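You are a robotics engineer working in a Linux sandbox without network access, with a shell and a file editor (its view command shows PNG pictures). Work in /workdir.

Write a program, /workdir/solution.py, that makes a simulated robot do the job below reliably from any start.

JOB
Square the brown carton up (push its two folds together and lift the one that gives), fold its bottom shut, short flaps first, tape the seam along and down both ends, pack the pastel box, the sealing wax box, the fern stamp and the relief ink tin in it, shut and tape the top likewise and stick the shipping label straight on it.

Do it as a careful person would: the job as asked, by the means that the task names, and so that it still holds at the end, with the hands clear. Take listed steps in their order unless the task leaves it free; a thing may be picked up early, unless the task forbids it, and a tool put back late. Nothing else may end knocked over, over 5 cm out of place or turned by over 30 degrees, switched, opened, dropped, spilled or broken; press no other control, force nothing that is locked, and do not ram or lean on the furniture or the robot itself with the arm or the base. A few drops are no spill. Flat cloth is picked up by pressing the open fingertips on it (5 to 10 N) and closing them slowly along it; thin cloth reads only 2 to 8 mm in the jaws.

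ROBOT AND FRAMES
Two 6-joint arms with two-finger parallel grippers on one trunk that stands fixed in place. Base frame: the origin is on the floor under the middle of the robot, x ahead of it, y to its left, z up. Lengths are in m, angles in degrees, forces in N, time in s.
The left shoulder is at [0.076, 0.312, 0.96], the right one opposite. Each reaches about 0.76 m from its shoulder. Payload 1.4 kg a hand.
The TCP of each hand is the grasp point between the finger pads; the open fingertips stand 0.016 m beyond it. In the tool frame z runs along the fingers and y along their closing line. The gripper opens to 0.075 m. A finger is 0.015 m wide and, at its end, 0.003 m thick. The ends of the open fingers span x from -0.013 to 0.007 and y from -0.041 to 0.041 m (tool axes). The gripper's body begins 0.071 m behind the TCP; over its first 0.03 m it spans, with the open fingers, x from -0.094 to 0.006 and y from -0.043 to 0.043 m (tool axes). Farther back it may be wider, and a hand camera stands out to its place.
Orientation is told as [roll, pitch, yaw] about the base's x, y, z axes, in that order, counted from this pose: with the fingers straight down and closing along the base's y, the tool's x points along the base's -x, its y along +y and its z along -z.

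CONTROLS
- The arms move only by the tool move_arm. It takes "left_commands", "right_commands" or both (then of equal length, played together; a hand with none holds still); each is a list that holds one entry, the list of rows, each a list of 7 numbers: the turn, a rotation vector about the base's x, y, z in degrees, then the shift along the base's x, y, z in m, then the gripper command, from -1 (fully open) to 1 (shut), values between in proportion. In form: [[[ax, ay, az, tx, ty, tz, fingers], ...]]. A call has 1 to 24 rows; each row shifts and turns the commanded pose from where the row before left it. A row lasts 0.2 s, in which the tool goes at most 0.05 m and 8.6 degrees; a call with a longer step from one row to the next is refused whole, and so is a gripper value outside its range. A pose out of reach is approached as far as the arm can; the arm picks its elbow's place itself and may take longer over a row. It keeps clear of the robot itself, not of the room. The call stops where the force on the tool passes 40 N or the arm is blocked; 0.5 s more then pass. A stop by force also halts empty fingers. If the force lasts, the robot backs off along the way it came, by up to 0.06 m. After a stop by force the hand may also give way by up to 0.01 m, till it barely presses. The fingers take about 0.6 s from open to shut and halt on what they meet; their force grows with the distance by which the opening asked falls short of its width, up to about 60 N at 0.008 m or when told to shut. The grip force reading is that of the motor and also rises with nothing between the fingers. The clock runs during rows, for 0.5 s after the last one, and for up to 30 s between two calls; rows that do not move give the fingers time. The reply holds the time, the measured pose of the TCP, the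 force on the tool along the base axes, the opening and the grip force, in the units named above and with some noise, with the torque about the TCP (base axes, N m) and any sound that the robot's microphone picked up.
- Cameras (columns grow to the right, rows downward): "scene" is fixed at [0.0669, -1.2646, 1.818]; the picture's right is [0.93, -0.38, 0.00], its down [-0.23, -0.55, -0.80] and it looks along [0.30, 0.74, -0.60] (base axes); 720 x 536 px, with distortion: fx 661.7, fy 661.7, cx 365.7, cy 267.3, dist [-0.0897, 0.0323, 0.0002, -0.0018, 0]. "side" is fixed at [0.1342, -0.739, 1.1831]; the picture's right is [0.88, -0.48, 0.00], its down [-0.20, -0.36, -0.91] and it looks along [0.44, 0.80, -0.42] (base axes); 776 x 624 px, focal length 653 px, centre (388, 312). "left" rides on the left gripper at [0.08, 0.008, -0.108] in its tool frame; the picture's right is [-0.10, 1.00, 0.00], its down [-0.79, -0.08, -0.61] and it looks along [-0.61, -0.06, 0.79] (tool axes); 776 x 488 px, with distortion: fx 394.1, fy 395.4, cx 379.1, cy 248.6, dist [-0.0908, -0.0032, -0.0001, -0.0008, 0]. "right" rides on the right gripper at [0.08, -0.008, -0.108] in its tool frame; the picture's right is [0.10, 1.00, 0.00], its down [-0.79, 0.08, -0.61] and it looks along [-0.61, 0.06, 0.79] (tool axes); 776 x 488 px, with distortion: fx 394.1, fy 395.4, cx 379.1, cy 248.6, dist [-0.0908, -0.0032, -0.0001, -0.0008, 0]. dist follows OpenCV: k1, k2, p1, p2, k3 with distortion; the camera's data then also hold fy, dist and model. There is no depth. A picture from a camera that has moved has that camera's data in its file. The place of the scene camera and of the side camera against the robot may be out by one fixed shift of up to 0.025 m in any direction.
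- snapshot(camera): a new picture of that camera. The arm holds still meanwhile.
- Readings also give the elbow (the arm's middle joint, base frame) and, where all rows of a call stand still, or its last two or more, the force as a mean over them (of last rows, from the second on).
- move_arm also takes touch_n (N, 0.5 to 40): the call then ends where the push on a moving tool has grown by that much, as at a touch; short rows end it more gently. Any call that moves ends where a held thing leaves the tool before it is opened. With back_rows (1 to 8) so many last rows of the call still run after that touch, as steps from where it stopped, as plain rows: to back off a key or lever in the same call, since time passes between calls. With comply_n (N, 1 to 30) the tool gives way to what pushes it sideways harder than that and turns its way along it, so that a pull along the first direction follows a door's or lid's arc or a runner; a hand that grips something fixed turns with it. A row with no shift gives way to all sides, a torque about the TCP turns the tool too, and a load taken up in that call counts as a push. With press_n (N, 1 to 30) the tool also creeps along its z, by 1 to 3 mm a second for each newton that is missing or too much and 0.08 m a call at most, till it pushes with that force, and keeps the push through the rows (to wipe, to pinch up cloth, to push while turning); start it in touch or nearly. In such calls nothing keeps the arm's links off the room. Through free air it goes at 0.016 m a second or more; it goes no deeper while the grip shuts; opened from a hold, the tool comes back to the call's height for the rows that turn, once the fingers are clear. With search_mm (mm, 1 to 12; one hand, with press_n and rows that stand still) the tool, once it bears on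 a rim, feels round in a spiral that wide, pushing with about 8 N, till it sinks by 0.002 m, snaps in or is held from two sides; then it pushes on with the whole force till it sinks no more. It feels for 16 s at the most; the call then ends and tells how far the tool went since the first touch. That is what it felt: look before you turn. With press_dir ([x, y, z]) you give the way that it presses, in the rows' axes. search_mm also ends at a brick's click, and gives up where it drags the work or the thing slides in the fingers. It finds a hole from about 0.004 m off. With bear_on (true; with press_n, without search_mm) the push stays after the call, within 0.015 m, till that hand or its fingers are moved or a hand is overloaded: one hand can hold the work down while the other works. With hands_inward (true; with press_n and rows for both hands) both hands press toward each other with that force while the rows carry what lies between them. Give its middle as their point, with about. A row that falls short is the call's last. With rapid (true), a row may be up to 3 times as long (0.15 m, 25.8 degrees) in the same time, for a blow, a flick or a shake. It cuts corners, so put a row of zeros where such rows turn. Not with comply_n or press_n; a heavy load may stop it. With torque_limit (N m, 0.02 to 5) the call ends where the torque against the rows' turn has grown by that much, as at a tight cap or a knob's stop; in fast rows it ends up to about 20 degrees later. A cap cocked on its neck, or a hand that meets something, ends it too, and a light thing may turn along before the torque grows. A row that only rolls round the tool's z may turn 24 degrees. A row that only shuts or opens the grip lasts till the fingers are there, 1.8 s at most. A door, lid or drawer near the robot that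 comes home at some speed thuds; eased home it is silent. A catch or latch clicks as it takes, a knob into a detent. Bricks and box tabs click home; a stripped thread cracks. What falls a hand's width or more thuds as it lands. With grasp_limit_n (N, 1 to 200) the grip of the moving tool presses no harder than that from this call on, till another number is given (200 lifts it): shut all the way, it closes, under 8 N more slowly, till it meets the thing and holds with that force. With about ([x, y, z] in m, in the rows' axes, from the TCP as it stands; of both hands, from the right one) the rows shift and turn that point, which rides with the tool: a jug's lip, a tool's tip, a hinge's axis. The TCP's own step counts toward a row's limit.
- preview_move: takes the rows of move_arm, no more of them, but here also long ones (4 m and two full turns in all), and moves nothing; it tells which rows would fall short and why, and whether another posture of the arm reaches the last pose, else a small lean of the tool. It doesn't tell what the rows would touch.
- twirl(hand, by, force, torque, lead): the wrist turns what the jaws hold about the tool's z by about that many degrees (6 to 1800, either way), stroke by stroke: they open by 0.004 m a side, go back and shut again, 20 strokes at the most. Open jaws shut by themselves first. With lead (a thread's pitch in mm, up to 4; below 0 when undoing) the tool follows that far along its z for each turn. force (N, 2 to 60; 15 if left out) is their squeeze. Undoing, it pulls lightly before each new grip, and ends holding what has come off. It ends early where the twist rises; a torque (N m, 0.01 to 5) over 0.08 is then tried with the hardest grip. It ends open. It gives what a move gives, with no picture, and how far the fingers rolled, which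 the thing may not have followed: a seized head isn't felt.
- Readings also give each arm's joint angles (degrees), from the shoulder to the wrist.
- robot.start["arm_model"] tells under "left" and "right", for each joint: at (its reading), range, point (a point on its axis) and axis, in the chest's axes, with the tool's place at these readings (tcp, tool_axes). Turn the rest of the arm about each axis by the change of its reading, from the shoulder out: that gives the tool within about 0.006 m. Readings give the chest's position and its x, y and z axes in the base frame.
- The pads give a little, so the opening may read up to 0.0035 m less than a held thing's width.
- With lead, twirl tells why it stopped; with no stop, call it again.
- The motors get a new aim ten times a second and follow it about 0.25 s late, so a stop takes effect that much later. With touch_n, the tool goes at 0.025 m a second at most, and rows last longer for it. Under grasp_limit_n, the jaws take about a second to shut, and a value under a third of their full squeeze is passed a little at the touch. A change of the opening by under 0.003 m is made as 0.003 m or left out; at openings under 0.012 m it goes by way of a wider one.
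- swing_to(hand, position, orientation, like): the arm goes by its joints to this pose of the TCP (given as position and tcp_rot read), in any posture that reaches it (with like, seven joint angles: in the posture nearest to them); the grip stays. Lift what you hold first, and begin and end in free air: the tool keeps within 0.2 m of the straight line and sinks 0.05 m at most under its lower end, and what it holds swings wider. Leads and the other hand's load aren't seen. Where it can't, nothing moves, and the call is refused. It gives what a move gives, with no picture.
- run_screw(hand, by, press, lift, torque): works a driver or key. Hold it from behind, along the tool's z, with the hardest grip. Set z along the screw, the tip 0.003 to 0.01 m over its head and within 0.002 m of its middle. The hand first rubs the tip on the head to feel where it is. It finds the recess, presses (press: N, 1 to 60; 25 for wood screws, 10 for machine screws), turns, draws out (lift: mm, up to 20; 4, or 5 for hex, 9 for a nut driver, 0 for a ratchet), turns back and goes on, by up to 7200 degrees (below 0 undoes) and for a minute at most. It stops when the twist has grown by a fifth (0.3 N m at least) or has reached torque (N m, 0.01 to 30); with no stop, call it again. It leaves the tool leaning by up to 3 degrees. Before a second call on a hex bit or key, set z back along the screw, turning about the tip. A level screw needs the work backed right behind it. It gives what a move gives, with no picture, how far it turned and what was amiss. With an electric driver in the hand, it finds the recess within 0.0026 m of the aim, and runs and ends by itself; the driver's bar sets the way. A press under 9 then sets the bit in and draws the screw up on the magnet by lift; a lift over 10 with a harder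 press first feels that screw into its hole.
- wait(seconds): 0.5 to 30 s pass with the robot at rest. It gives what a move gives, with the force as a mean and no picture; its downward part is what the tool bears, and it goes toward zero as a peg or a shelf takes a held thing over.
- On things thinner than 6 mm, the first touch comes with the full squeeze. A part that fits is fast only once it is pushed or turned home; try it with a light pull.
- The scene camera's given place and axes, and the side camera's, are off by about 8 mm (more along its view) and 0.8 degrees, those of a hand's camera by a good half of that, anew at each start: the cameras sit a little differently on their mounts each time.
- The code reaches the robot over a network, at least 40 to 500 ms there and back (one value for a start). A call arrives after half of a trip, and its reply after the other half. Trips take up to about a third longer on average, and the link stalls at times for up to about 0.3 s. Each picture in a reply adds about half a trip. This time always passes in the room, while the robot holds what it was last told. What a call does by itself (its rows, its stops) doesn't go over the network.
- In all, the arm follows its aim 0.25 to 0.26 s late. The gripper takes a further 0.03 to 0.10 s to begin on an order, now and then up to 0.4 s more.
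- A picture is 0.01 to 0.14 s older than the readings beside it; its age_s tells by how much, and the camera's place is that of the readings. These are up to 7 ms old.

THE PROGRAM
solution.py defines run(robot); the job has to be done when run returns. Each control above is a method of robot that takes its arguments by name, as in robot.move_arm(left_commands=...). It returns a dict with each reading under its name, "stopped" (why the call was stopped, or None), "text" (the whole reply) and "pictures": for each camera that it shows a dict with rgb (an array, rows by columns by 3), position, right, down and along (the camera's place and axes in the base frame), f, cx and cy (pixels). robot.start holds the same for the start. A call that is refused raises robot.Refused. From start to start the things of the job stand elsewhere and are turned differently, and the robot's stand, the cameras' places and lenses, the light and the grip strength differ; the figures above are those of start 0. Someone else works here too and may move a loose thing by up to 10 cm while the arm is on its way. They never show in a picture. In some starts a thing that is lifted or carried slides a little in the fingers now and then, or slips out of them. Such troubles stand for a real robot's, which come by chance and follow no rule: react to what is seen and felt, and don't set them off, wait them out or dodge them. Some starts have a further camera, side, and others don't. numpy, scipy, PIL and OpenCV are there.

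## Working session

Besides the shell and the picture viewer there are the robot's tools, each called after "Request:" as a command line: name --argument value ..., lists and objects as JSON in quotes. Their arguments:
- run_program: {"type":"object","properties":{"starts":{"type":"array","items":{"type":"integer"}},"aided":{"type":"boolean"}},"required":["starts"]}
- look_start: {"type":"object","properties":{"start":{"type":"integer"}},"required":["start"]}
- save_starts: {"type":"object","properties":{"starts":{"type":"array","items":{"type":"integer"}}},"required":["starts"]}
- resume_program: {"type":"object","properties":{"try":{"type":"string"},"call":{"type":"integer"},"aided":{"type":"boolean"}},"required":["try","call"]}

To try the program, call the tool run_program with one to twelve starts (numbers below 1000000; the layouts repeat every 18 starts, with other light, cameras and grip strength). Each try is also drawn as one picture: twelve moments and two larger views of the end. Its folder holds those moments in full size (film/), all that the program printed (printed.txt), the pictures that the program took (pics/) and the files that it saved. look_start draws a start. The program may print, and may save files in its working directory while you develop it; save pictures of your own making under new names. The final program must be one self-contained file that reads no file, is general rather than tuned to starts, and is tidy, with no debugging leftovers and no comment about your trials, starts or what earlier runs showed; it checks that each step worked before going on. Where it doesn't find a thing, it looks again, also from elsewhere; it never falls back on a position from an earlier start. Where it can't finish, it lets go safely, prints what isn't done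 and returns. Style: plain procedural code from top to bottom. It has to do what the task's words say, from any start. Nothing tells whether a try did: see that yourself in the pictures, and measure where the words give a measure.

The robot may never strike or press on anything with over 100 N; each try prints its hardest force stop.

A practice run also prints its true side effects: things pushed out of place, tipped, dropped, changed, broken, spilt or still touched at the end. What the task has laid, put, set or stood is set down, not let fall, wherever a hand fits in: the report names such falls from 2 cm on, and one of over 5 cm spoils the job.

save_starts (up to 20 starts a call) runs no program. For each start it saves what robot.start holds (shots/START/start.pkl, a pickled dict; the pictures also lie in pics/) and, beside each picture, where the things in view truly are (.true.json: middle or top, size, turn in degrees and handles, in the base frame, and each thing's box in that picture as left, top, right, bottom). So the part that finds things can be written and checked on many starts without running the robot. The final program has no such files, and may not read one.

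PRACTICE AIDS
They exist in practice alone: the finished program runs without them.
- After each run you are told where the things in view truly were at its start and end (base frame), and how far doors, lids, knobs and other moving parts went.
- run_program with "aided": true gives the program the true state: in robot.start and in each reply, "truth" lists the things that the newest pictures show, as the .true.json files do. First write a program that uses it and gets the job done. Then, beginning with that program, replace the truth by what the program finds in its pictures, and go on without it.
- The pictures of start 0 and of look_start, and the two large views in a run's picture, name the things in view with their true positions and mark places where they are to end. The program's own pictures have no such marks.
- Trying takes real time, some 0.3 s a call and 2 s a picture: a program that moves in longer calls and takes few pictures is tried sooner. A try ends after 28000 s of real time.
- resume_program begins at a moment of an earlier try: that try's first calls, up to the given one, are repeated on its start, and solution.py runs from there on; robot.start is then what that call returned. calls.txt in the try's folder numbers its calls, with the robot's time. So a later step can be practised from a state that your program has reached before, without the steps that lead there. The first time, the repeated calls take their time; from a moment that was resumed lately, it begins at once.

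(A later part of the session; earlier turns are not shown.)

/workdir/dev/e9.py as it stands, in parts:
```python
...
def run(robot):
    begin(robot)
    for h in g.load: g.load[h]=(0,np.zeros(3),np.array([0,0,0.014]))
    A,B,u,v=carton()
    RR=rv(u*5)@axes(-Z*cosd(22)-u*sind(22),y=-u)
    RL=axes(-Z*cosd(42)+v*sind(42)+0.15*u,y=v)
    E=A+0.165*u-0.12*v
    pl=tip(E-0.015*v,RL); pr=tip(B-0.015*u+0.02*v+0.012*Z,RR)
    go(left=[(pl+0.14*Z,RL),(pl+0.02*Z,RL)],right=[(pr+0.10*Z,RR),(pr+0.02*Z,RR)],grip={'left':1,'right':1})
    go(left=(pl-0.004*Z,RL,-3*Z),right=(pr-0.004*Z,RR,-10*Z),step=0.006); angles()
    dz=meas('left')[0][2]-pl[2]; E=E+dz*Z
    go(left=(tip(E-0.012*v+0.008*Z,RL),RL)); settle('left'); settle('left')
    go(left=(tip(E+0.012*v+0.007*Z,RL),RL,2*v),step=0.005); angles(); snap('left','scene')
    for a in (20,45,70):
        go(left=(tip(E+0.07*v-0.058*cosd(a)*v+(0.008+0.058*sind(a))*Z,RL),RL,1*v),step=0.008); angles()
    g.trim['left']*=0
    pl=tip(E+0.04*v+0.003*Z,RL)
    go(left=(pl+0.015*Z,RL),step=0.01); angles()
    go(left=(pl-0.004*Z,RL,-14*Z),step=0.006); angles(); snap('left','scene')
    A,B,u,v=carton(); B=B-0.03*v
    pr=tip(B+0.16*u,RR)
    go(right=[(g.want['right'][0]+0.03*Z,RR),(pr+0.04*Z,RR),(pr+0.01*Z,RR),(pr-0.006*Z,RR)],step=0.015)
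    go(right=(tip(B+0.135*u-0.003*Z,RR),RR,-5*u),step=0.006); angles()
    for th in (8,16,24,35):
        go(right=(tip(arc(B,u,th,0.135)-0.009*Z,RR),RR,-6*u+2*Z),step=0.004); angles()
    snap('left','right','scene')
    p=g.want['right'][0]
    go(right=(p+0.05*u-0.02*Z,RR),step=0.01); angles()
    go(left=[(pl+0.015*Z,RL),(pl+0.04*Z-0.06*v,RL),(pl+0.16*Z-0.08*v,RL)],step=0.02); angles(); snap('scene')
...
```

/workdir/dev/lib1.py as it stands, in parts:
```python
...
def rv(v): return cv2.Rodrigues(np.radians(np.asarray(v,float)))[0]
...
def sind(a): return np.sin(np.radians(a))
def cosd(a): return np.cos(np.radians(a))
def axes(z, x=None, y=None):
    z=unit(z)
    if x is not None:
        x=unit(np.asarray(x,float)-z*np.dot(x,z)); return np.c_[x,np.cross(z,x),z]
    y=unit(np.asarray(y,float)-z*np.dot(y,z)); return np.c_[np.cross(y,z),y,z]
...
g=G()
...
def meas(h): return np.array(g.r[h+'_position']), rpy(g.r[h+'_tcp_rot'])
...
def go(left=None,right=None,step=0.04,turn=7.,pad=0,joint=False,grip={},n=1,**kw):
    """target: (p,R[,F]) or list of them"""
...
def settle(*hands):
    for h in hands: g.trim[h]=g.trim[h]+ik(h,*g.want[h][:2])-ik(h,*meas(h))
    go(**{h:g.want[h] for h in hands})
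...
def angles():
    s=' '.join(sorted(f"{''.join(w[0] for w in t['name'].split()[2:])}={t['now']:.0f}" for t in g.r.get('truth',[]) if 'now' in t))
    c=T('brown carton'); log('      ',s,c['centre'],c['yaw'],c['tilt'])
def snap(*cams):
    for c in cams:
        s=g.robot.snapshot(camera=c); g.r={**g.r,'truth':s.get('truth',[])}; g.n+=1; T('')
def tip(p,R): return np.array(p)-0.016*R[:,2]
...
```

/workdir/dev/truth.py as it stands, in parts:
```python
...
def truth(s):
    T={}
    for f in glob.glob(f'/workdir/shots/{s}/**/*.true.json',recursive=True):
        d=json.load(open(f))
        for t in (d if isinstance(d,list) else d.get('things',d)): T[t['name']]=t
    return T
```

View /workdir/view/layouts.jpg

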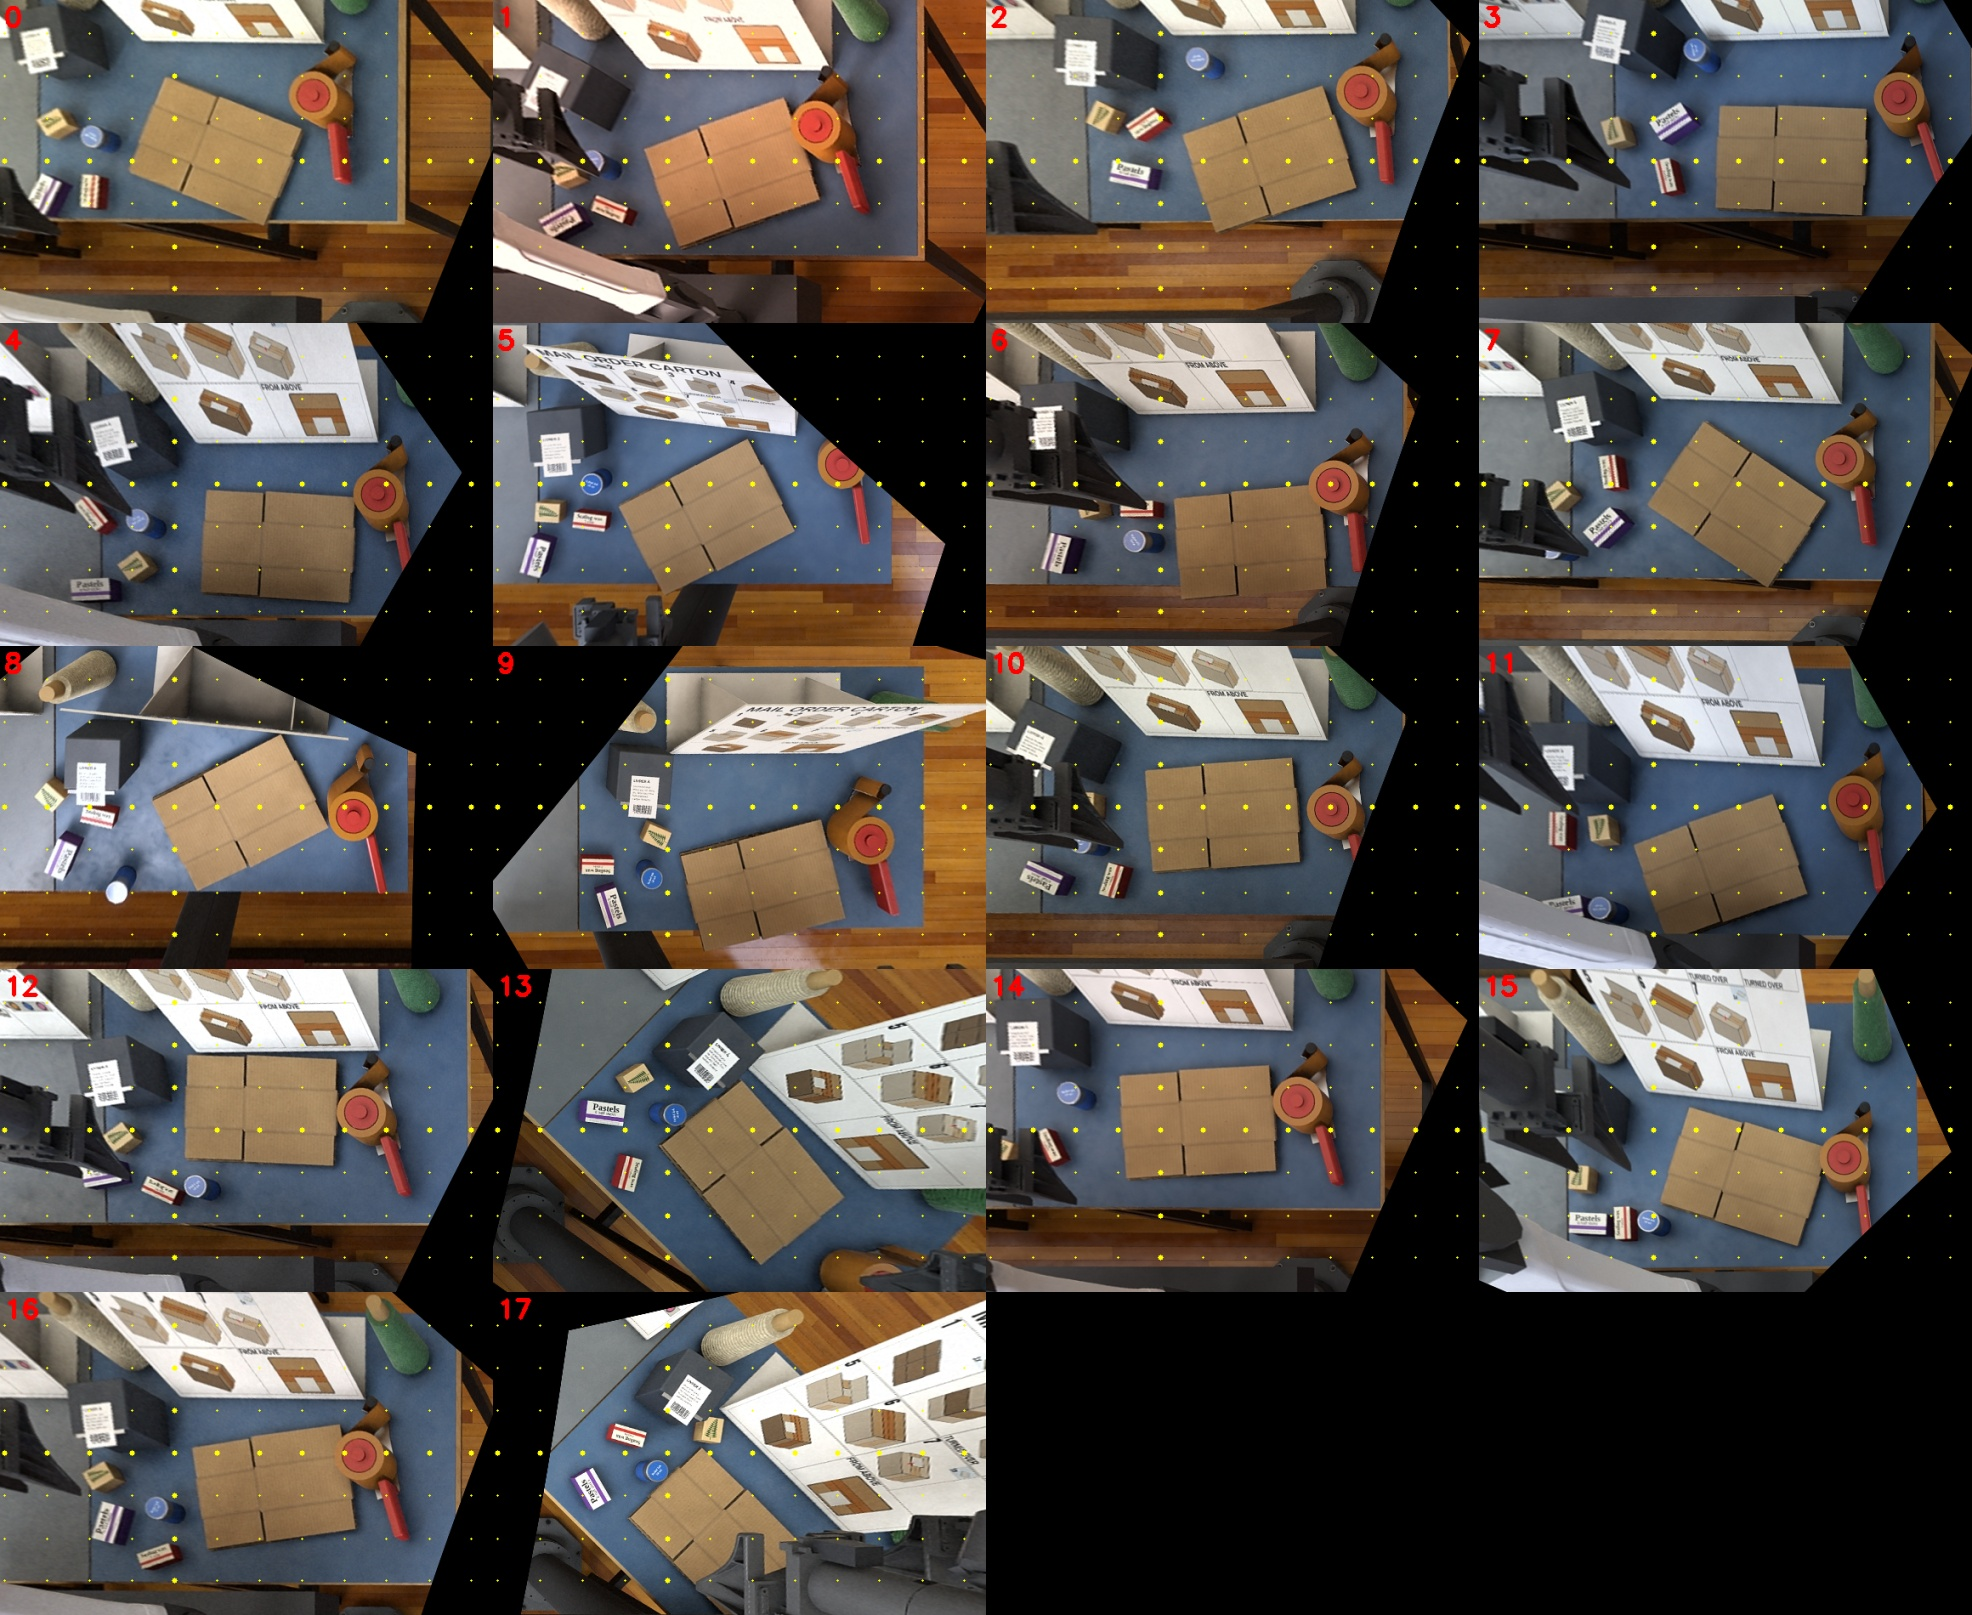

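```bash
cd /workdir; cat dev/lg2; cat dev/truth.py; cat dev/mock.py; cat dev/cam.py; cat dev/sheet.py
```

```text
#!/bin/bash
# very compact log
sed -E 's/ q=\[[^]]*\]//; s/  */ /g; s/\[ /[/g; s/[lrfb][bt]f=-*0 //g; s/\. / /g; s/\.\]/]/g; s/ w=0.0 / /; s/ w=0.0$//; s/0\.([0-9]{3})/\1/g; s/STOP stopped in row/STOP/; s/bw=178 lw=2 //' "$1" | grep -v -E '^ TEXT \[.stops so far: [0-9]+(, the hardest at [0-9]+ N)?.\]' | cut -c1-${2:-110}
import json,glob
def truth(s):
    T={}
    for f in glob.glob(f'/workdir/shots/{s}/**/*.true.json',recursive=True):
        d=json.load(open(f))
        for t in (d if isinstance(d,list) else d.get('things',d)): T[t['name']]=t
    return T
import sys,os,pickle,numpy as np,importlib.util
sys.path.insert(0,'/workdir/dev'); from truth import truth
s=int(sys.argv[1]); d=f'/tmp/mock_start{s}'; os.makedirs(d,exist_ok=True); os.chdir(d)
spec=importlib.util.spec_from_file_location('sol','/workdir/solution.py'); S=importlib.util.module_from_spec(spec); spec.loader.exec_module(S)
class Robot:
    class Refused(Exception): pass
    def __init__(o):
        o.start=pickle.load(open(f'/workdir/shots/{s}/start.pkl','rb')); o.start['truth']=list(truth(s).values()); o.r=dict(o.start); o.r['text']=''
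    def move_arm(o,**k):
        for h in ('left','right'):
            if h+'_commands' in k:
                p=np.array(o.r[h+'_position']); R=S.rpy(o.r[h+'_tcp_rot'])
                for r in k[h+'_commands'][0]:
                    p=p+r[3:6]; R=S.rv(r[:3])@R; q=S.ik(h,p,R)
                    if q[2]<45 or (q<S.LOW).any() or (q>S.HIGH).any(): print('REACH',S.g.n,h,np.round(p,2),np.round(q))
                o.r[h+'_position']=p; o.r[h+'_tcp_rot']=S.torpy(R); o.r[h+'_joint angles']=np.insert(q,2,0)
        return dict(o.r)
    def snapshot(o,camera): return dict(o.r)
    def wait(o,seconds): return dict(o.r)
S.run(Robot())
import numpy as np, cv2
def project(pic, P):
    d=np.asarray(P,float)-pic['position']
    z=d@pic['along']; x=(d@pic['right'])/z; y=(d@pic['down'])/z
    k1,k2,p1,p2,k3=pic.get('dist',np.zeros(5)); r2=np.minimum(x*x+y*y,2.2)
    s=1+r2*(k1+r2*(k2+r2*k3))
    u=x*s+2*p1*x*y+p2*(r2+2*x*x); v=y*s+p1*(r2+2*y*y)+2*p2*x*y
    return np.stack([pic['cx']+pic['f']*u, pic['cy']+pic.get('fy',pic['f'])*v],-1)
def ortho(pic, c, yaw, size, z, res=0.0005):
    a=np.radians(yaw); ex=np.array([np.cos(a),np.sin(a),0]); ey=np.array([-np.sin(a),np.cos(a),0])
    u=np.arange(-size[0]/2,size[0]/2,res); v=np.arange(size[1]/2,-size[1]/2,-res)
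    P=np.array([c[0],c[1],z])+u[None,:,None]*ex+v[:,None,None]*ey
    m=project(pic,P).astype(np.float32)
    return cv2.remap(pic['rgb'],m[...,0],m[...,1],cv2.INTER_CUBIC)
def grid(im,size,res,step=0.02):
    im=np.ascontiguousarray(im)
    for x in np.arange(-np.floor(size[0]/2/step)*step,size[0]/2,step):
        X=int((x+size[0]/2)/res); cv2.line(im,(X,0),(X,im.shape[0]),(0,255,0) if abs(x)<1e-6 else (90,90,90),1); cv2.putText(im,f'{x*100:.0f}',(X+2,12),0,0.4,(255,255,0))
    for y in np.arange(-np.floor(size[1]/2/step)*step,size[1]/2,step):
        Y=int((size[1]/2-y)/res); cv2.line(im,(0,Y),(im.shape[1],Y),(0,255,0) if abs(y)<1e-6 else (90,90,90),1); cv2.putText(im,f'{y*100:.0f}',(2,Y-2),0,0.4,(255,255,0))
    return im
import sys, cv2, numpy as np
def sheet(files, out, cols=3, scale=1.0, crop=None, label=True):
    ims=[]
    for f in files:
        im=cv2.imread(f) if isinstance(f,str) else f
        if crop: im=im[crop[1]:crop[3],crop[0]:crop[2]]
        im=cv2.resize(im,None,fx=scale,fy=scale,interpolation=cv2.INTER_AREA if scale<1 else cv2.INTER_CUBIC)
        if label and isinstance(f,str): cv2.putText(im,'/'.join(f.split('/')[-3:]).replace('pics/',''),(4,14),0,0.45,(0,255,255),1)
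        ims.append(im)
    h=max(i.shape[0] for i in ims); w=max(i.shape[1] for i in ims)
    rows=(len(ims)+cols-1)//cols
    S=np.zeros((rows*h,cols*w,3),np.uint8)
    for k,im in enumerate(ims):
        r,c=divmod(k,cols); S[r*h:r*h+im.shape[0],c*w:c*w+im.shape[1]]=im
    cv2.imwrite(out,S)
if __name__=='__main__':
    import argparse
    a=argparse.ArgumentParser(); a.add_argument('files',nargs='+'); a.add_argument('-o',default='/workdir/view/s.jpg'); a.add_argument('-c',type=int,default=3); a.add_argument('-s',type=float,default=1); a.add_argument('--crop',type=int,nargs=4)
    a=a.parse_args(); sheet(a.files,a.o,a.c,a.s,a.crop)
```

```bash
cd /workdir; python3 - <<'E'
s=open('dev/e9.py').read()
a=s.index("    E=A+0.165*u"); b=s.index("    g.trim['left']*=0")
new='''    k=g.no//18
    RL=axes(-Z*cosd(35)+v*sind(35)+0.15*u,y=v)
    x0=(0.235,0.175,0.235)[k]; h0=(0.004,0.004,0.002)[k]
    E=A+x0*u-0.12*v
    pl=tip(E-0.015*v,RL); pr=tip(B+0.06*u+0.03*v+0.012*Z,RR)
    go(left=[(pl+0.14*Z,RL),(pl+0.02*Z,RL)],right=[(pr+0.10*Z,RR),(pr+0.02*Z,RR)],grip={'left':1,'right':1})
    go(left=(pl-0.004*Z,RL,-3*Z),right=(pr-0.004*Z,RR,-10*Z),step=0.006); angles()
    dz=meas('left')[0][2]-pl[2]; E=E+dz*Z
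    go(left=(tip(E-0.012*v+h0*Z,RL),RL)); settle('left'); settle('left'); snap('left')
    go(left=(tip(E+0.004*v+h0*Z,RL),RL,(4,2,6)[k]*v),step=0.005); angles(); snap('left')
    for a in (10,20,45,70):
        go(left=(tip(E+0.07*v-0.062*cosd(a)*v+(0.004+0.062*sind(a))*Z,RL),RL,(3 if a<30 else 1)*v+1*Z),step=0.006); angles()
    snap('left','scene')
    E=A+0.17*u-0.12*v+dz*Z
    go(left=(tip(E+0.045*v+0.045*Z,RL),RL))
'''
s=s[:a]+new+s[b:]
s=s.replace("pr=tip(B+0.16*u,RR)","RR=rv(u*5)@axes(-Z*cosd(28)-u*sind(28),y=-u); pr=tip(B+0.16*u,RR)")
open('dev/e10.py','w').write(s)
E
cat dev/lib1.py dev/e10.py > solution.py; python3 dev/mock.py 0 | awk '{print $1,$2,$3}' | uniq -c
```

```text
(no output)
```

Request:
run_program --starts '[0,18,36]' --aided true

```text
start 0: the program ran to its end; ended at 53 s after 31 calls; force stops 0; side effects: none; picture: runs/011_start0/film.png
truly, at the start (base frame, m): brown carton middle [0.54, -0.063, 0.722], turned -111.0 degrees; pastel box middle [0.405, 0.252, 0.731], turned -26.0 degrees; brown carton inside top [0.498, -0.047, 0.793], turned -111.0 degrees; sealing wax box middle [0.414, 0.148, 0.73], turned -4.0 degrees; fern stamp middle [0.572, 0.229, 0.732], turned -149.0 degrees; relief ink tin middle [0.535, 0.124, 0.737], turned 62.0 degrees; shipping label middle [0.703, 0.185, 0.795], turned -78.0 degrees; brown carton back bottom flap middle [0.409, -0.163, 0.731], turned to 0.0 degrees (shut 90.0, open 0.0); brown carton front bottom flap middle [0.459, -0.032, 0.722], turned to 0.0 degrees (shut 90.0, open 0.0); brown carton right bottom flap middle [0.4, -0.197, 0.724], turned to -0.0 degrees (shut 90.0, open 0.0); brown carton left bottom flap middle [0.476, -0.001, 0.728], turned to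 0.0 degrees (shut 90.0, open 0.0); brown carton back wall middle [0.489, -0.194, 0.731], turned to 178.0 degrees (shut 90.0, open 0.0); brown carton right wall middle [0.477, -0.227, 0.724], turned to 2.0 degrees (shut 90.0, open 0.0); brown carton left wall middle [0.553, -0.031, 0.728], turned to 2.0 degrees (shut 90.0, open 0.0); brown carton back top flap middle [0.57, -0.225, 0.731], turned to 0.0 degrees (shut 90.0, open 0.0); brown carton right top flap middle [0.554, -0.256, 0.724], turned to -0.0 degrees (shut 90.0, open 0.0)
truly, at the end (base frame, m): brown carton middle [0.55, -0.063, 0.722], turned -112.0 degrees; pastel box middle [0.405, 0.252, 0.731], turned -26.0 degrees; brown carton inside top [0.509, -0.046, 0.794], turned -112.0 degrees; sealing wax box middle [0.414, 0.148, 0.73], turned -4.0 degrees; fern stamp middle [0.572, 0.229, 0.732], turned -149.0 degrees; relief ink tin middle [0.535, 0.124, 0.737], turned 62.0 degrees; shipping label middle [0.703, 0.185, 0.795], turned -78.0 degrees; brown carton right wall middle [0.483, -0.225, 0.724], turned to 2.0 degrees (shut 90.0, open 0.0); brown carton right bottom flap middle [0.407, -0.193, 0.724], turned to -0.1 degrees (shut 90.0, open 0.0); brown carton back wall middle [0.497, -0.193, 0.731], turned to 178.0 degrees (shut 90.0, open 0.0); brown carton back bottom flap middle [0.417, -0.16, 0.73], turned to 0.6 degrees (shut 90.0, open 0.0); brown carton right top flap middle [0.559, -0.257, 0.724], turned to 0.0 degrees (shut 90.0, open 0.0); brown carton back top flap middle [0.576, -0.226, 0.731], turned to 0.0 degrees (shut 90.0, open 0.0); brown carton front bottom flap middle [0.47, -0.03, 0.723], turned to 1.3 degrees (shut 90.0, open 0.0); brown carton left bottom flap middle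 [0.487, 0.001, 0.729], turned to -1.3 degrees (shut 90.0, open 0.0); red tape gun middle [0.587, -0.409, 0.749], turned 7.0 degrees
truly, parts that move: brown carton back bottom flap turns from 90 (shut) to 0 (open) degrees: 0 at the start, 0 to 1.9 on the way, 0.6 at the end; brown carton front bottom flap turns from 90 (shut) to 0 (open) degrees: 0 at the start, 0 to 1.7 on the way, 1.3 at the end; brown carton right bottom flap turns from 90 (shut) to 0 (open) degrees: -0 at the start, -1.3 to -0 on the way, -0.1 at the end; brown carton left bottom flap turns from 90 (shut) to 0 (open) degrees: 0 at the start, -1.3 to 0 on the way, -1.3 at the end; brown carton back wall turns from 90 (shut) to 0 (open) degrees: 178 at the start, 178 to 178 on the way, 178 at the end; brown carton right wall turns from 90 (shut) to 0 (open) degrees: 2 at the start, 2 to 2 on the way, 2 at the end; brown carton left wall turns from 90 (shut) to 0 (open) degrees: 2 at the start, 2 to 2 on the way, 2 at the end; brown carton back top flap turns from 90 (shut) to 0 (open) degrees: 0 at the start, 0 to 0 on the way, 0 at the end

start 18: the program crashed; ended at 0 s after 0 calls; force stops 0; side effects: none; picture: runs/011_start18/film.png
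truly, at the start (base frame, m): pastel box middle [0.405, 0.252, 0.731], turned -26.0 degrees; brown carton inside top [0.498, -0.047, 0.793], turned -111.0 degrees; sealing wax box middle [0.414, 0.148, 0.73], turned -4.0 degrees; fern stamp middle [0.572, 0.23, 0.732], turned -149.0 degrees; relief ink tin middle [0.535, 0.124, 0.737], turned 62.0 degrees; shipping label middle [0.703, 0.186, 0.795], turned -78.0 degrees; brown carton back bottom flap middle [0.409, -0.163, 0.731], turned to 0.0 degrees (shut 90.0, open 0.0); brown carton front bottom flap middle [0.459, -0.032, 0.722], turned to 0.0 degrees (shut 90.0, open 0.0); brown carton right bottom flap middle [0.4, -0.197, 0.724], turned to -0.0 degrees (shut 90.0, open 0.0); brown carton left bottom flap middle [0.476, -0.001, 0.728], turned to 0.0 degrees (shut 90.0, open 0.0); brown carton back wall middle [0.49, -0.194, 0.731], turned to 178.0 degrees (shut 90.0, open 0.0); brown carton right wall middle [0.477, -0.227, 0.724], turned to 2.0 degrees (shut 90.0, open 0.0); brown carton left wall middle [0.553, -0.03, 0.728], turned to 2.0 degrees (shut 90.0, open 0.0); brown carton back top flap middle [0.57, -0.225, 0.731], turned to 0.0 degrees (shut 90.0, open 0.0); brown carton front top flap middle [0.62, -0.094, 0.722], turned to 0.0 degrees (shut 90.0, open 0.0); brown carton right top flap middle [0.554, -0.256, 0.724], turned to -0.0 degrees (shut 90.0, open 0.0)
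truly, at the end (base frame, m): pastel box middle [0.405, 0.252, 0.731], turned -26.0 degrees; brown carton inside top [0.498, -0.047, 0.793], turned -111.0 degrees; sealing wax box middle [0.414, 0.148, 0.73], turned -4.0 degrees; fern stamp middle [0.572, 0.23, 0.732], turned -149.0 degrees; relief ink tin middle [0.535, 0.124, 0.737], turned 62.0 degrees; shipping label middle [0.703, 0.186, 0.795], turned -78.0 degrees; brown carton back bottom flap middle [0.409, -0.163, 0.731], turned to 0.0 degrees (shut 90.0, open 0.0); brown carton front bottom flap middle [0.459, -0.032, 0.722], turned to 0.0 degrees (shut 90.0, open 0.0); brown carton right bottom flap middle [0.4, -0.197, 0.724], turned to -0.0 degrees (shut 90.0, open 0.0); brown carton left bottom flap middle [0.476, -0.001, 0.728], turned to 0.0 degrees (shut 90.0, open 0.0); brown carton back wall middle [0.49, -0.194, 0.731], turned to 178.0 degrees (shut 90.0, open 0.0); brown carton right wall middle [0.477, -0.227, 0.724], turned to 2.0 degrees (shut 90.0, open 0.0); brown carton left wall middle [0.553, -0.03, 0.728], turned to 2.0 degrees (shut 90.0, open 0.0); brown carton back top flap middle [0.57, -0.225, 0.731], turned to 0.0 degrees (shut 90.0, open 0.0); brown carton front top flap middle [0.62, -0.094, 0.722], turned to 0.0 degrees (shut 90.0, open 0.0); brown carton right top flap middle [0.554, -0.256, 0.724], turned to -0.0 degrees (shut 90.0, open 0.0)
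truly, parts that move: brown carton back bottom flap turns from 90 (shut) to 0 (open) degrees: 0 at the start, 0 to 0 on the way, 0 at the end; brown carton front bottom flap turns from 90 (shut) to 0 (open) degrees: 0 at the start, 0 to 0 on the way, 0 at the end; brown carton right bottom flap turns from 90 (shut) to 0 (open) degrees: -0 at the start, -0 to -0 on the way, -0 at the end; brown carton left bottom flap turns from 90 (shut) to 0 (open) degrees: 0 at the start, 0 to 0 on the way, 0 at the end; brown carton back wall turns from 90 (shut) to 0 (open) degrees: 178 at the start, 178 to 178 on the way, 178 at the end; brown carton right wall turns from 90 (shut) to 0 (open) degrees: 2 at the start, 2 to 2 on the way, 2 at the end; brown carton left wall turns from 90 (shut) to 0 (open) degrees: 2 at the start, 2 to 2 on the way, 2 at the end; brown carton back top flap turns from 90 (shut) to 0 (open) degrees: 0 at the start, 0 to 0 on the way, 0 at the end
Traceback (most recent call last):
  File "solution.py", line 132, in run
    A,B,u,v=carton()
            ~~~~~~^^
  File "solution.py", line 125, in carton
    c=T('brown carton'); a=np.radians(c['yaw']); u=np.array([np.cos(a),np.sin(a),0]); v=np.cross(Z,u); o=np.array(c['centre']); o[2]=0.72
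                                      ~^^^^^^^
TypeError: 'NoneType' object is not subscriptable

start 36: the program crashed; ended at 0 s after 0 calls; force stops 0; side effects: none; picture: runs/011_start36/film.png
truly, at the start (base frame, m): pastel box middle [0.405, 0.252, 0.731], turned -26.0 degrees; brown carton inside top [0.498, -0.047, 0.793], turned -111.0 degrees; sealing wax box middle [0.414, 0.148, 0.73], turned -4.0 degrees; fern stamp middle [0.572, 0.229, 0.732], turned -149.0 degrees; relief ink tin middle [0.535, 0.124, 0.737], turned 62.0 degrees; shipping label middle [0.703, 0.185, 0.795], turned -78.0 degrees; brown carton back bottom flap middle [0.409, -0.163, 0.731], turned to 0.0 degrees (shut 90.0, open 0.0); brown carton right bottom flap middle [0.4, -0.197, 0.724], turned to -0.0 degrees (shut 90.0, open 0.0); brown carton front bottom flap middle [0.459, -0.032, 0.722], turned to 0.0 degrees (shut 90.0, open 0.0); brown carton back wall middle [0.489, -0.194, 0.731], turned to 178.0 degrees (shut 90.0, open 0.0); brown carton left bottom flap middle [0.476, -0.001, 0.728], turned to 0.0 degrees (shut 90.0, open 0.0); brown carton right wall middle [0.477, -0.227, 0.724], turned to 2.0 degrees (shut 90.0, open 0.0); brown carton left wall middle [0.553, -0.031, 0.728], turned to 2.0 degrees (shut 90.0, open 0.0); brown carton back top flap middle [0.57, -0.225, 0.731], turned to 0.0 degrees (shut 90.0, open 0.0); brown carton right top flap middle [0.554, -0.256, 0.724], turned to -0.0 degrees (shut 90.0, open 0.0); brown carton front top flap middle [0.62, -0.095, 0.722], turned to 0.0 degrees (shut 90.0, open 0.0)
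truly, at the end (base frame, m): pastel box middle [0.405, 0.252, 0.731], turned -26.0 degrees; brown carton inside top [0.498, -0.047, 0.793], turned -111.0 degrees; sealing wax box middle [0.414, 0.148, 0.73], turned -4.0 degrees; fern stamp middle [0.572, 0.229, 0.732], turned -149.0 degrees; relief ink tin middle [0.535, 0.124, 0.737], turned 62.0 degrees; shipping label middle [0.703, 0.185, 0.795], turned -78.0 degrees; brown carton back bottom flap middle [0.409, -0.163, 0.731], turned to 0.0 degrees (shut 90.0, open 0.0); brown carton right bottom flap middle [0.4, -0.197, 0.724], turned to -0.0 degrees (shut 90.0, open 0.0); brown carton front bottom flap middle [0.459, -0.032, 0.722], turned to 0.0 degrees (shut 90.0, open 0.0); brown carton back wall middle [0.489, -0.194, 0.731], turned to 178.0 degrees (shut 90.0, open 0.0); brown carton left bottom flap middle [0.476, -0.001, 0.728], turned to 0.0 degrees (shut 90.0, open 0.0); brown carton right wall middle [0.477, -0.227, 0.724], turned to 2.0 degrees (shut 90.0, open 0.0); brown carton left wall middle [0.553, -0.031, 0.728], turned to 2.0 degrees (shut 90.0, open 0.0); brown carton back top flap middle [0.57, -0.225, 0.731], turned to 0.0 degrees (shut 90.0, open 0.0); brown carton right top flap middle [0.554, -0.256, 0.724], turned to -0.0 degrees (shut 90.0, open 0.0); brown carton front top flap middle [0.62, -0.095, 0.722], turned to 0.0 degrees (shut 90.0, open 0.0)
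truly, parts that move: brown carton back bottom flap turns from 90 (shut) to 0 (open) degrees: 0 at the start, 0 to 0 on the way, 0 at the end; brown carton right bottom flap turns from 90 (shut) to 0 (open) degrees: -0 at the start, -0 to -0 on the way, -0 at the end; brown carton front bottom flap turns from 90 (shut) to 0 (open) degrees: 0 at the start, 0 to 0 on the way, 0 at the end; brown carton back wall turns from 90 (shut) to 0 (open) degrees: 178 at the start, 178 to 178 on the way, 178 at the end; brown carton left bottom flap turns from 90 (shut) to 0 (open) degrees: 0 at the start, 0 to 0 on the way, 0 at the end; brown carton right wall turns from 90 (shut) to 0 (open) degrees: 2 at the start, 2 to 2 on the way, 2 at the end; brown carton left wall turns from 90 (shut) to 0 (open) degrees: 2 at the start, 2 to 2 on the way, 2 at the end; brown carton back top flap turns from 90 (shut) to 0 (open) degrees: 0 at the start, 0 to 0 on the way, 0 at the end
Traceback (most recent call last):
  File "solution.py", line 132, in run
    A,B,u,v=carton()
            ~~~~~~^^
  File "solution.py", line 125, in carton
    c=T('brown carton'); a=np.radians(c['yaw']); u=np.array([np.cos(a),np.sin(a),0]); v=np.cross(Z,u); o=np.array(c['centre']); o[2]=0.72
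                                      ~^^^^^^^
TypeError: 'NoneType' object is not subscriptable
```

```bash
cd /workdir; dev/lg2 runs/011_start0/log.txt 130 | head -34; ls runs/011_start0/pics; python3 dev/sheet.py runs/011_start0/pics/*_left.png -c 3 -s 0.8 -o view/b.jpg
```

```text
 #1 l p=[362 -132 761] e=[3 -1 8] [-0.7 -0.2 0.6] F=[-0 2 2]
 #1 r p=[509 -233 773] e=[4 -0 6] [-0.5 -0.5 0.2] F=[0 1 2]
 #2 l p=[0.36 -127 745] e=[0 4 16] [0.7 -0.2 0.8] F=[-5 6 10]
 #2 r p=[497 -236 744] e=[-8 -3 1] [-1.8 2.2 0.1] F=[-2 -0 12]
 bw=178 rw=2 [0.54, -064, 725] -111.0 2
 #3 l p=[361 -127 748] e=[-1 5 -1] [0.8 -0.6 0.6] F=[-1 1 0]
 #4 l p=[362 -132 748] e=[-1 -1 -1] [-0.5 0.5 -0 ] F=[-1 1 0]
 #5 l p=[362 -135 0.75 ] e=[-0 -3 1] [-0.6 0.2 -0.5] F=[0 1 -0]
 #7 l p=[376 -138 754] e=[-1 -1 6] [-0.7 0 -0.2] F=[-8 6 2]
 bw=178 rw=2 [545, -065, 725] -112.0 2
 #9 l p=[393 -147 0.77 ] e=[11 -8 11] [-2.5 -1.7 0.5] F=[-1 1 -1]
 bw=178 rw=2 [549, -066, 725] -113.0 2
 #10 l p=[399 -151 777] e=[14 -11 7] [-3.2 -2.5 0.4] F=[1 -2 -3]
 bw=178 rw=2 [549, -066, 725] -113.0 2
 #11 l p=[406 -152 796] e=[8 -6 3] [-1.4 -1.6 0.2] F=[1 -3 -3]
 bw=178 rw=2 [549, -066, 725] -113.0 2
 #12 l p=[429 -163 828] e=[10 -10 21] [-3.1 -2.6 0.3] F=[-3 6 1]
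 bw=178 rw=2 [549, -066, 725] -113.0 2
 #15 l p=[441 -092 783] e=[2 -1 -7] [0.6 0.7 0.3] F=[4 -6 -2]
 #16 l p=[439 -093 774] e=[4 -3 11] [-1 -0.5 0.3] F=[2 -1 2]
 rw=2 [549, -066, 725] -113.0 2
 #17 l p=[429 -086 751] e=[-5 3 8] [0.8 1.1 -0 ] F=[-4 4 20]
 bbf=1 rw=2 [549, -066, 722] -113.0 0
 #20 r p=[418 -306 735] e=[4 -2 7] [-0.4 -0.3 -0.2] F=[-3 0 5]
 #21 r p=[424 -284 737] e=[1 -3 6] [0.9 -0.4 -0.1] F=[-2 -5 2]
 bbf=1 rw=2 [549, -065, 722] -113.0 0
 #22 r p=[426 -283 743] e=[2 -2 -4] [0.2 -0.4 -0.2] F=[-2 -6 -5]
 bbf=2 bw=178 fbf=2 lbf=-1 lw=2 rbf=-1 rw=2 [0.55, -064, 725] -113.0 2
 #23 r p=[435 -258 774] e=[10 19 8] [4.9 -2.5 1.7] F=[-0 0 -2]
 bbf=1 bw=178 fbf=1 lbf=-1 lw=2 rw=2 [0.55, -063, 722] -112.0 0
 #24 r p=[438 -251 792] e=[10 20 8] [5.1 -2.7 1.6] F=[-0 -0 -3]
 bbf=1 bw=178 fbf=1 lbf=-1 lw=2 rw=2 [0.55, -063, 722] -112.0 0
 #25 r p=[444 -238 816] e=[11 21 10] [5.6 -2.8 1.9] F=[3 -2 -3]
 bbf=1 bw=178 fbf=1 lbf=-1 lw=2 rw=2 [0.55, -063, 722] -112.0 0
000_left.json
000_left.png
000_right.json
000_right.png
000_scene.json
000_scene.png
000_side.json
000_side.png
007_left.json
007_left.png
010_left.json
010_left.png
016_left.json
016_left.png
017_scene.json
017_scene.png
022_left.json
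022_left.png
023_scene.json
023_scene.png
032_left.json
032_left.png
033_right.json
033_right.png
034_scene.json
034_scene.png
038_scene.json
038_scene.png
```

View /workdir/view/b.jpg

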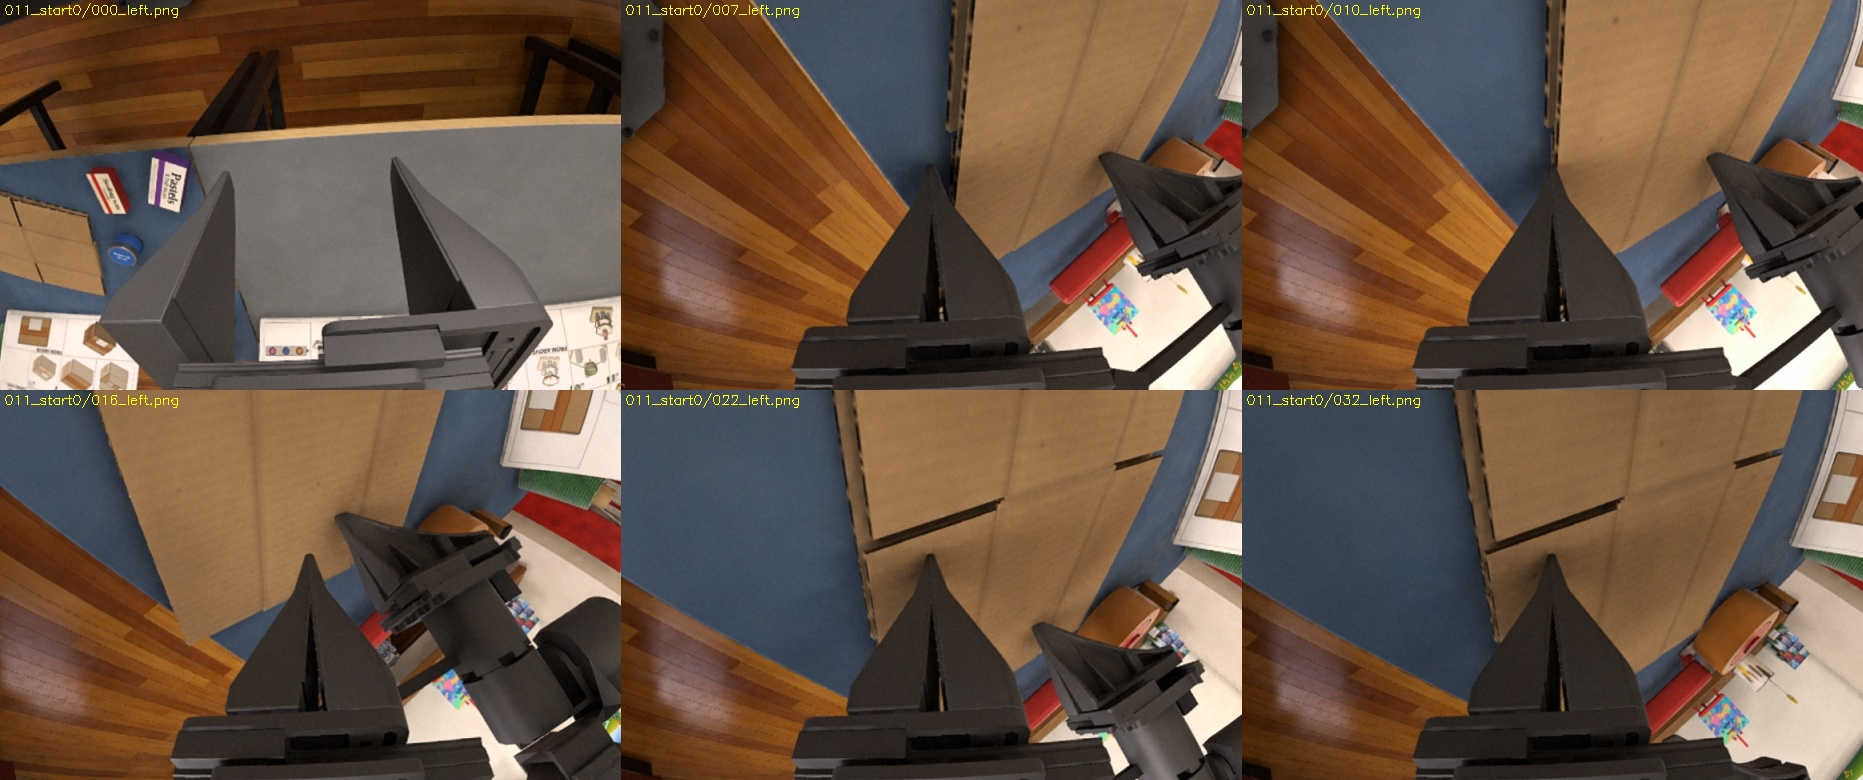

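```bash
cd /workdir; python3 - <<'E'
import sys; sys.path.insert(0,'dev')
from truth import truth
T=truth(0)
for n in ('brown carton','brown carton inside','brown carton back wall','brown carton back bottom flap','shipping label'): print(T[n])
print(list(T))
E
cat dev/truecam.py | head -40; ls runs/011_start0 runs/011_start0/film | head -40
```

```text
{'name': 'brown carton', 'centre': [0.54, -0.063, 0.722], 'size': [0.21, 0.101, 0.004], 'yaw': -111.0, 'tilt': 0, 'foot_top_z': [0.72, 0.723], 'box': [26, 280, 129, 345]}
{'name': 'brown carton inside', 'top': [0.498, -0.047, 0.793], 'size': [0.198, 0.128], 'yaw': -111.0}
{'name': 'brown carton back wall', 'centre': [0.489, -0.194, 0.731], 'moves': 'turns', 'axis': [-0.93, 0.36, 0.0], 'pivot': [0.452, -0.292, 0.729], 'now': 178.0, 'shut_open': [90.0, 0.0], 'box': [-76, 250, 45, 329]}
{'name': 'brown carton back bottom flap', 'centre': [0.409, -0.163, 0.731], 'handles': [[0.371, -0.185, 0.731]], 'moves': 'turns', 'axis': [-0.36, -0.93, 0.0], 'pivot': [0.442, -0.176, 0.731], 'now': 0.0, 'shut_open': [90.0, 0.0], 'box': [-86, 209, 26, 284]}
{'name': 'shipping label', 'centre': [0.703, 0.185, 0.795], 'size': [0.06, 0.09, 0.0], 'yaw': -78.0, 'tilt': 0, 'foot_top_z': [0.794, 0.796]}
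['brown carton', 'pastel box', 'brown carton inside', 'sealing wax box', 'fern stamp', 'relief ink tin', 'shipping label', 'brown carton back bottom flap', 'brown carton front bottom flap', 'brown carton right bottom flap', 'brown carton left bottom flap', 'brown carton back wall', 'brown carton right wall', 'brown carton left wall', 'brown carton back top flap', 'brown carton right top flap']
import sys,pickle,json,itertools; sys.path.insert(0,'/workdir/dev')
from cam import *; from lib0 import *
from scipy.optimize import least_squares
def moved(pic,x):
    R=rv(x[3:6]); return {**pic,'position':pic['position']+x[:3]/1000,'right':R@pic['right'],'down':R@pic['down'],'along':R@pic['along']}
def truecam(s,c):
    d=pickle.load(open(f'/workdir/shots/{s}/start.pkl','rb')); pic=d['pictures'][c]; H,W=pic['rgb'].shape[:2]
    T=json.load(open(f'/workdir/shots/{s}/pics/000_{c}.true.json'))['things']; O=[]
    for t in T:
        if 'box' in t and 'size' in t and 'centre' in t and 'tin' not in t['name']:
            P=np.array(list(itertools.product((-.5,.5),repeat=3)))*t['size']@rv([0,0,t['yaw']]).T+t['centre']
            b=np.array(t['box'],float); ok=np.array([b[0]>1,b[1]>1,b[2]<W-2,b[3]<H-2])
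            O.append((P,b,ok))
    def f(x):
        p=moved(pic,x); r=[x[:3]/10,x[3:]/4]
        for P,b,ok in O:
            u=project(p,P); r.append((np.r_[u.min(0),u.max(0)]+0.5-b)*ok)
        return np.concatenate(r)
    o=least_squares(f,np.zeros(6),loss='soft_l1')
    return d,pic,o.x,len(O),np.sqrt(np.mean(o.fun[6:]**2)) if O else 0
if __name__=='__main__':
  for s in range(18):
    out=f'{s:2d}'
    for c in ('left','right','scene'):
        d,pic,x,n,e=truecam(s,c); out+=f' | {c[0]} n={n} e={e:.1f} '+' '.join(f'{a:5.1f}' for a in x)
    print(out)
runs/011_start0:
calls.txt
film
film.png
hist.pkl
log.txt
pics
printed.txt
solution.py

runs/011_start0/film:
00_0s.png
01_7s.png
02_13s.png
03_19s.png
04_22s.png
05_27s.png
06_35s.png
07_41s.png
08_46s.png
09_52s.png
10_52s.png
11_53s.png
```

```bash
cd /workdir; python3 - <<'E'
import sys; sys.path.insert(0,'dev')
import numpy as np
from truth import truth
acc={}
for s in range(18):
    T=truth(s)
    if 'brown carton' not in T: continue
    c=T['brown carton']; w=T['brown carton back wall']
    d=np.array(w['centre'])-c['centre']; a=np.arctan2(d[1],d[0]); u=np.array([np.cos(a),np.sin(a),0]); Z=np.array([0,0,1.]); R=np.c_[u,np.cross(Z,u),Z]
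    o=np.array(c['centre'])-0.105*u; o[2]=0.72
    for n,t in T.items():
        if 'pivot' in t: acc.setdefault(n,[]).append(np.r_[(t['centre']-o)@R*1000,(t['pivot']-o)@R*1000,t['axis']@R])
np.set_printoptions(precision=1,suppress=True,linewidth=150)
for n,a in acc.items(): print(n[13:].ljust(18),len(a),np.mean(a,0))
E
```

```text
back bottom flap   18 [244.9 -86.2  11.  245.1 -50.6  11.    1.    0.    0. ]
front bottom flap  18 [105.1 -86.4   2.  105.1 -50.6   2.   -1.   -0.    0. ]
right bottom flap  16 [280.  -82.4   4.  280.1 -46.7   4.   -1.   -0.   -0. ]
left bottom flap   17 [ 69.9 -82.5   8.   69.9 -46.6   8.    1.    0.    0. ]
back wall          18 [245.    0.   11.  349.8   0.1   9.    0.   -1.    0. ]
right wall         15 [280.4   0.2   4.  210.    0.1   3.    0.   -1.    0. ]
left wall          18 [ 70.   -0.    8.  139.9   0.    9.    0.   -1.    0. ]
back top flap      6 [245.   86.1  11.  245.1  50.8  11.   -1.    0.    0. ]
right top flap     3 [279.9  82.8   4.  280.2  47.1   4.    1.    0.    0. ]
left top flap      16 [69.8 82.5  8.  69.9 46.8  8.  -1.  -0.  -0. ]
front top flap     14 [105.1  86.2   2.  104.8  50.7   2.    1.   -0.    0. ]
```

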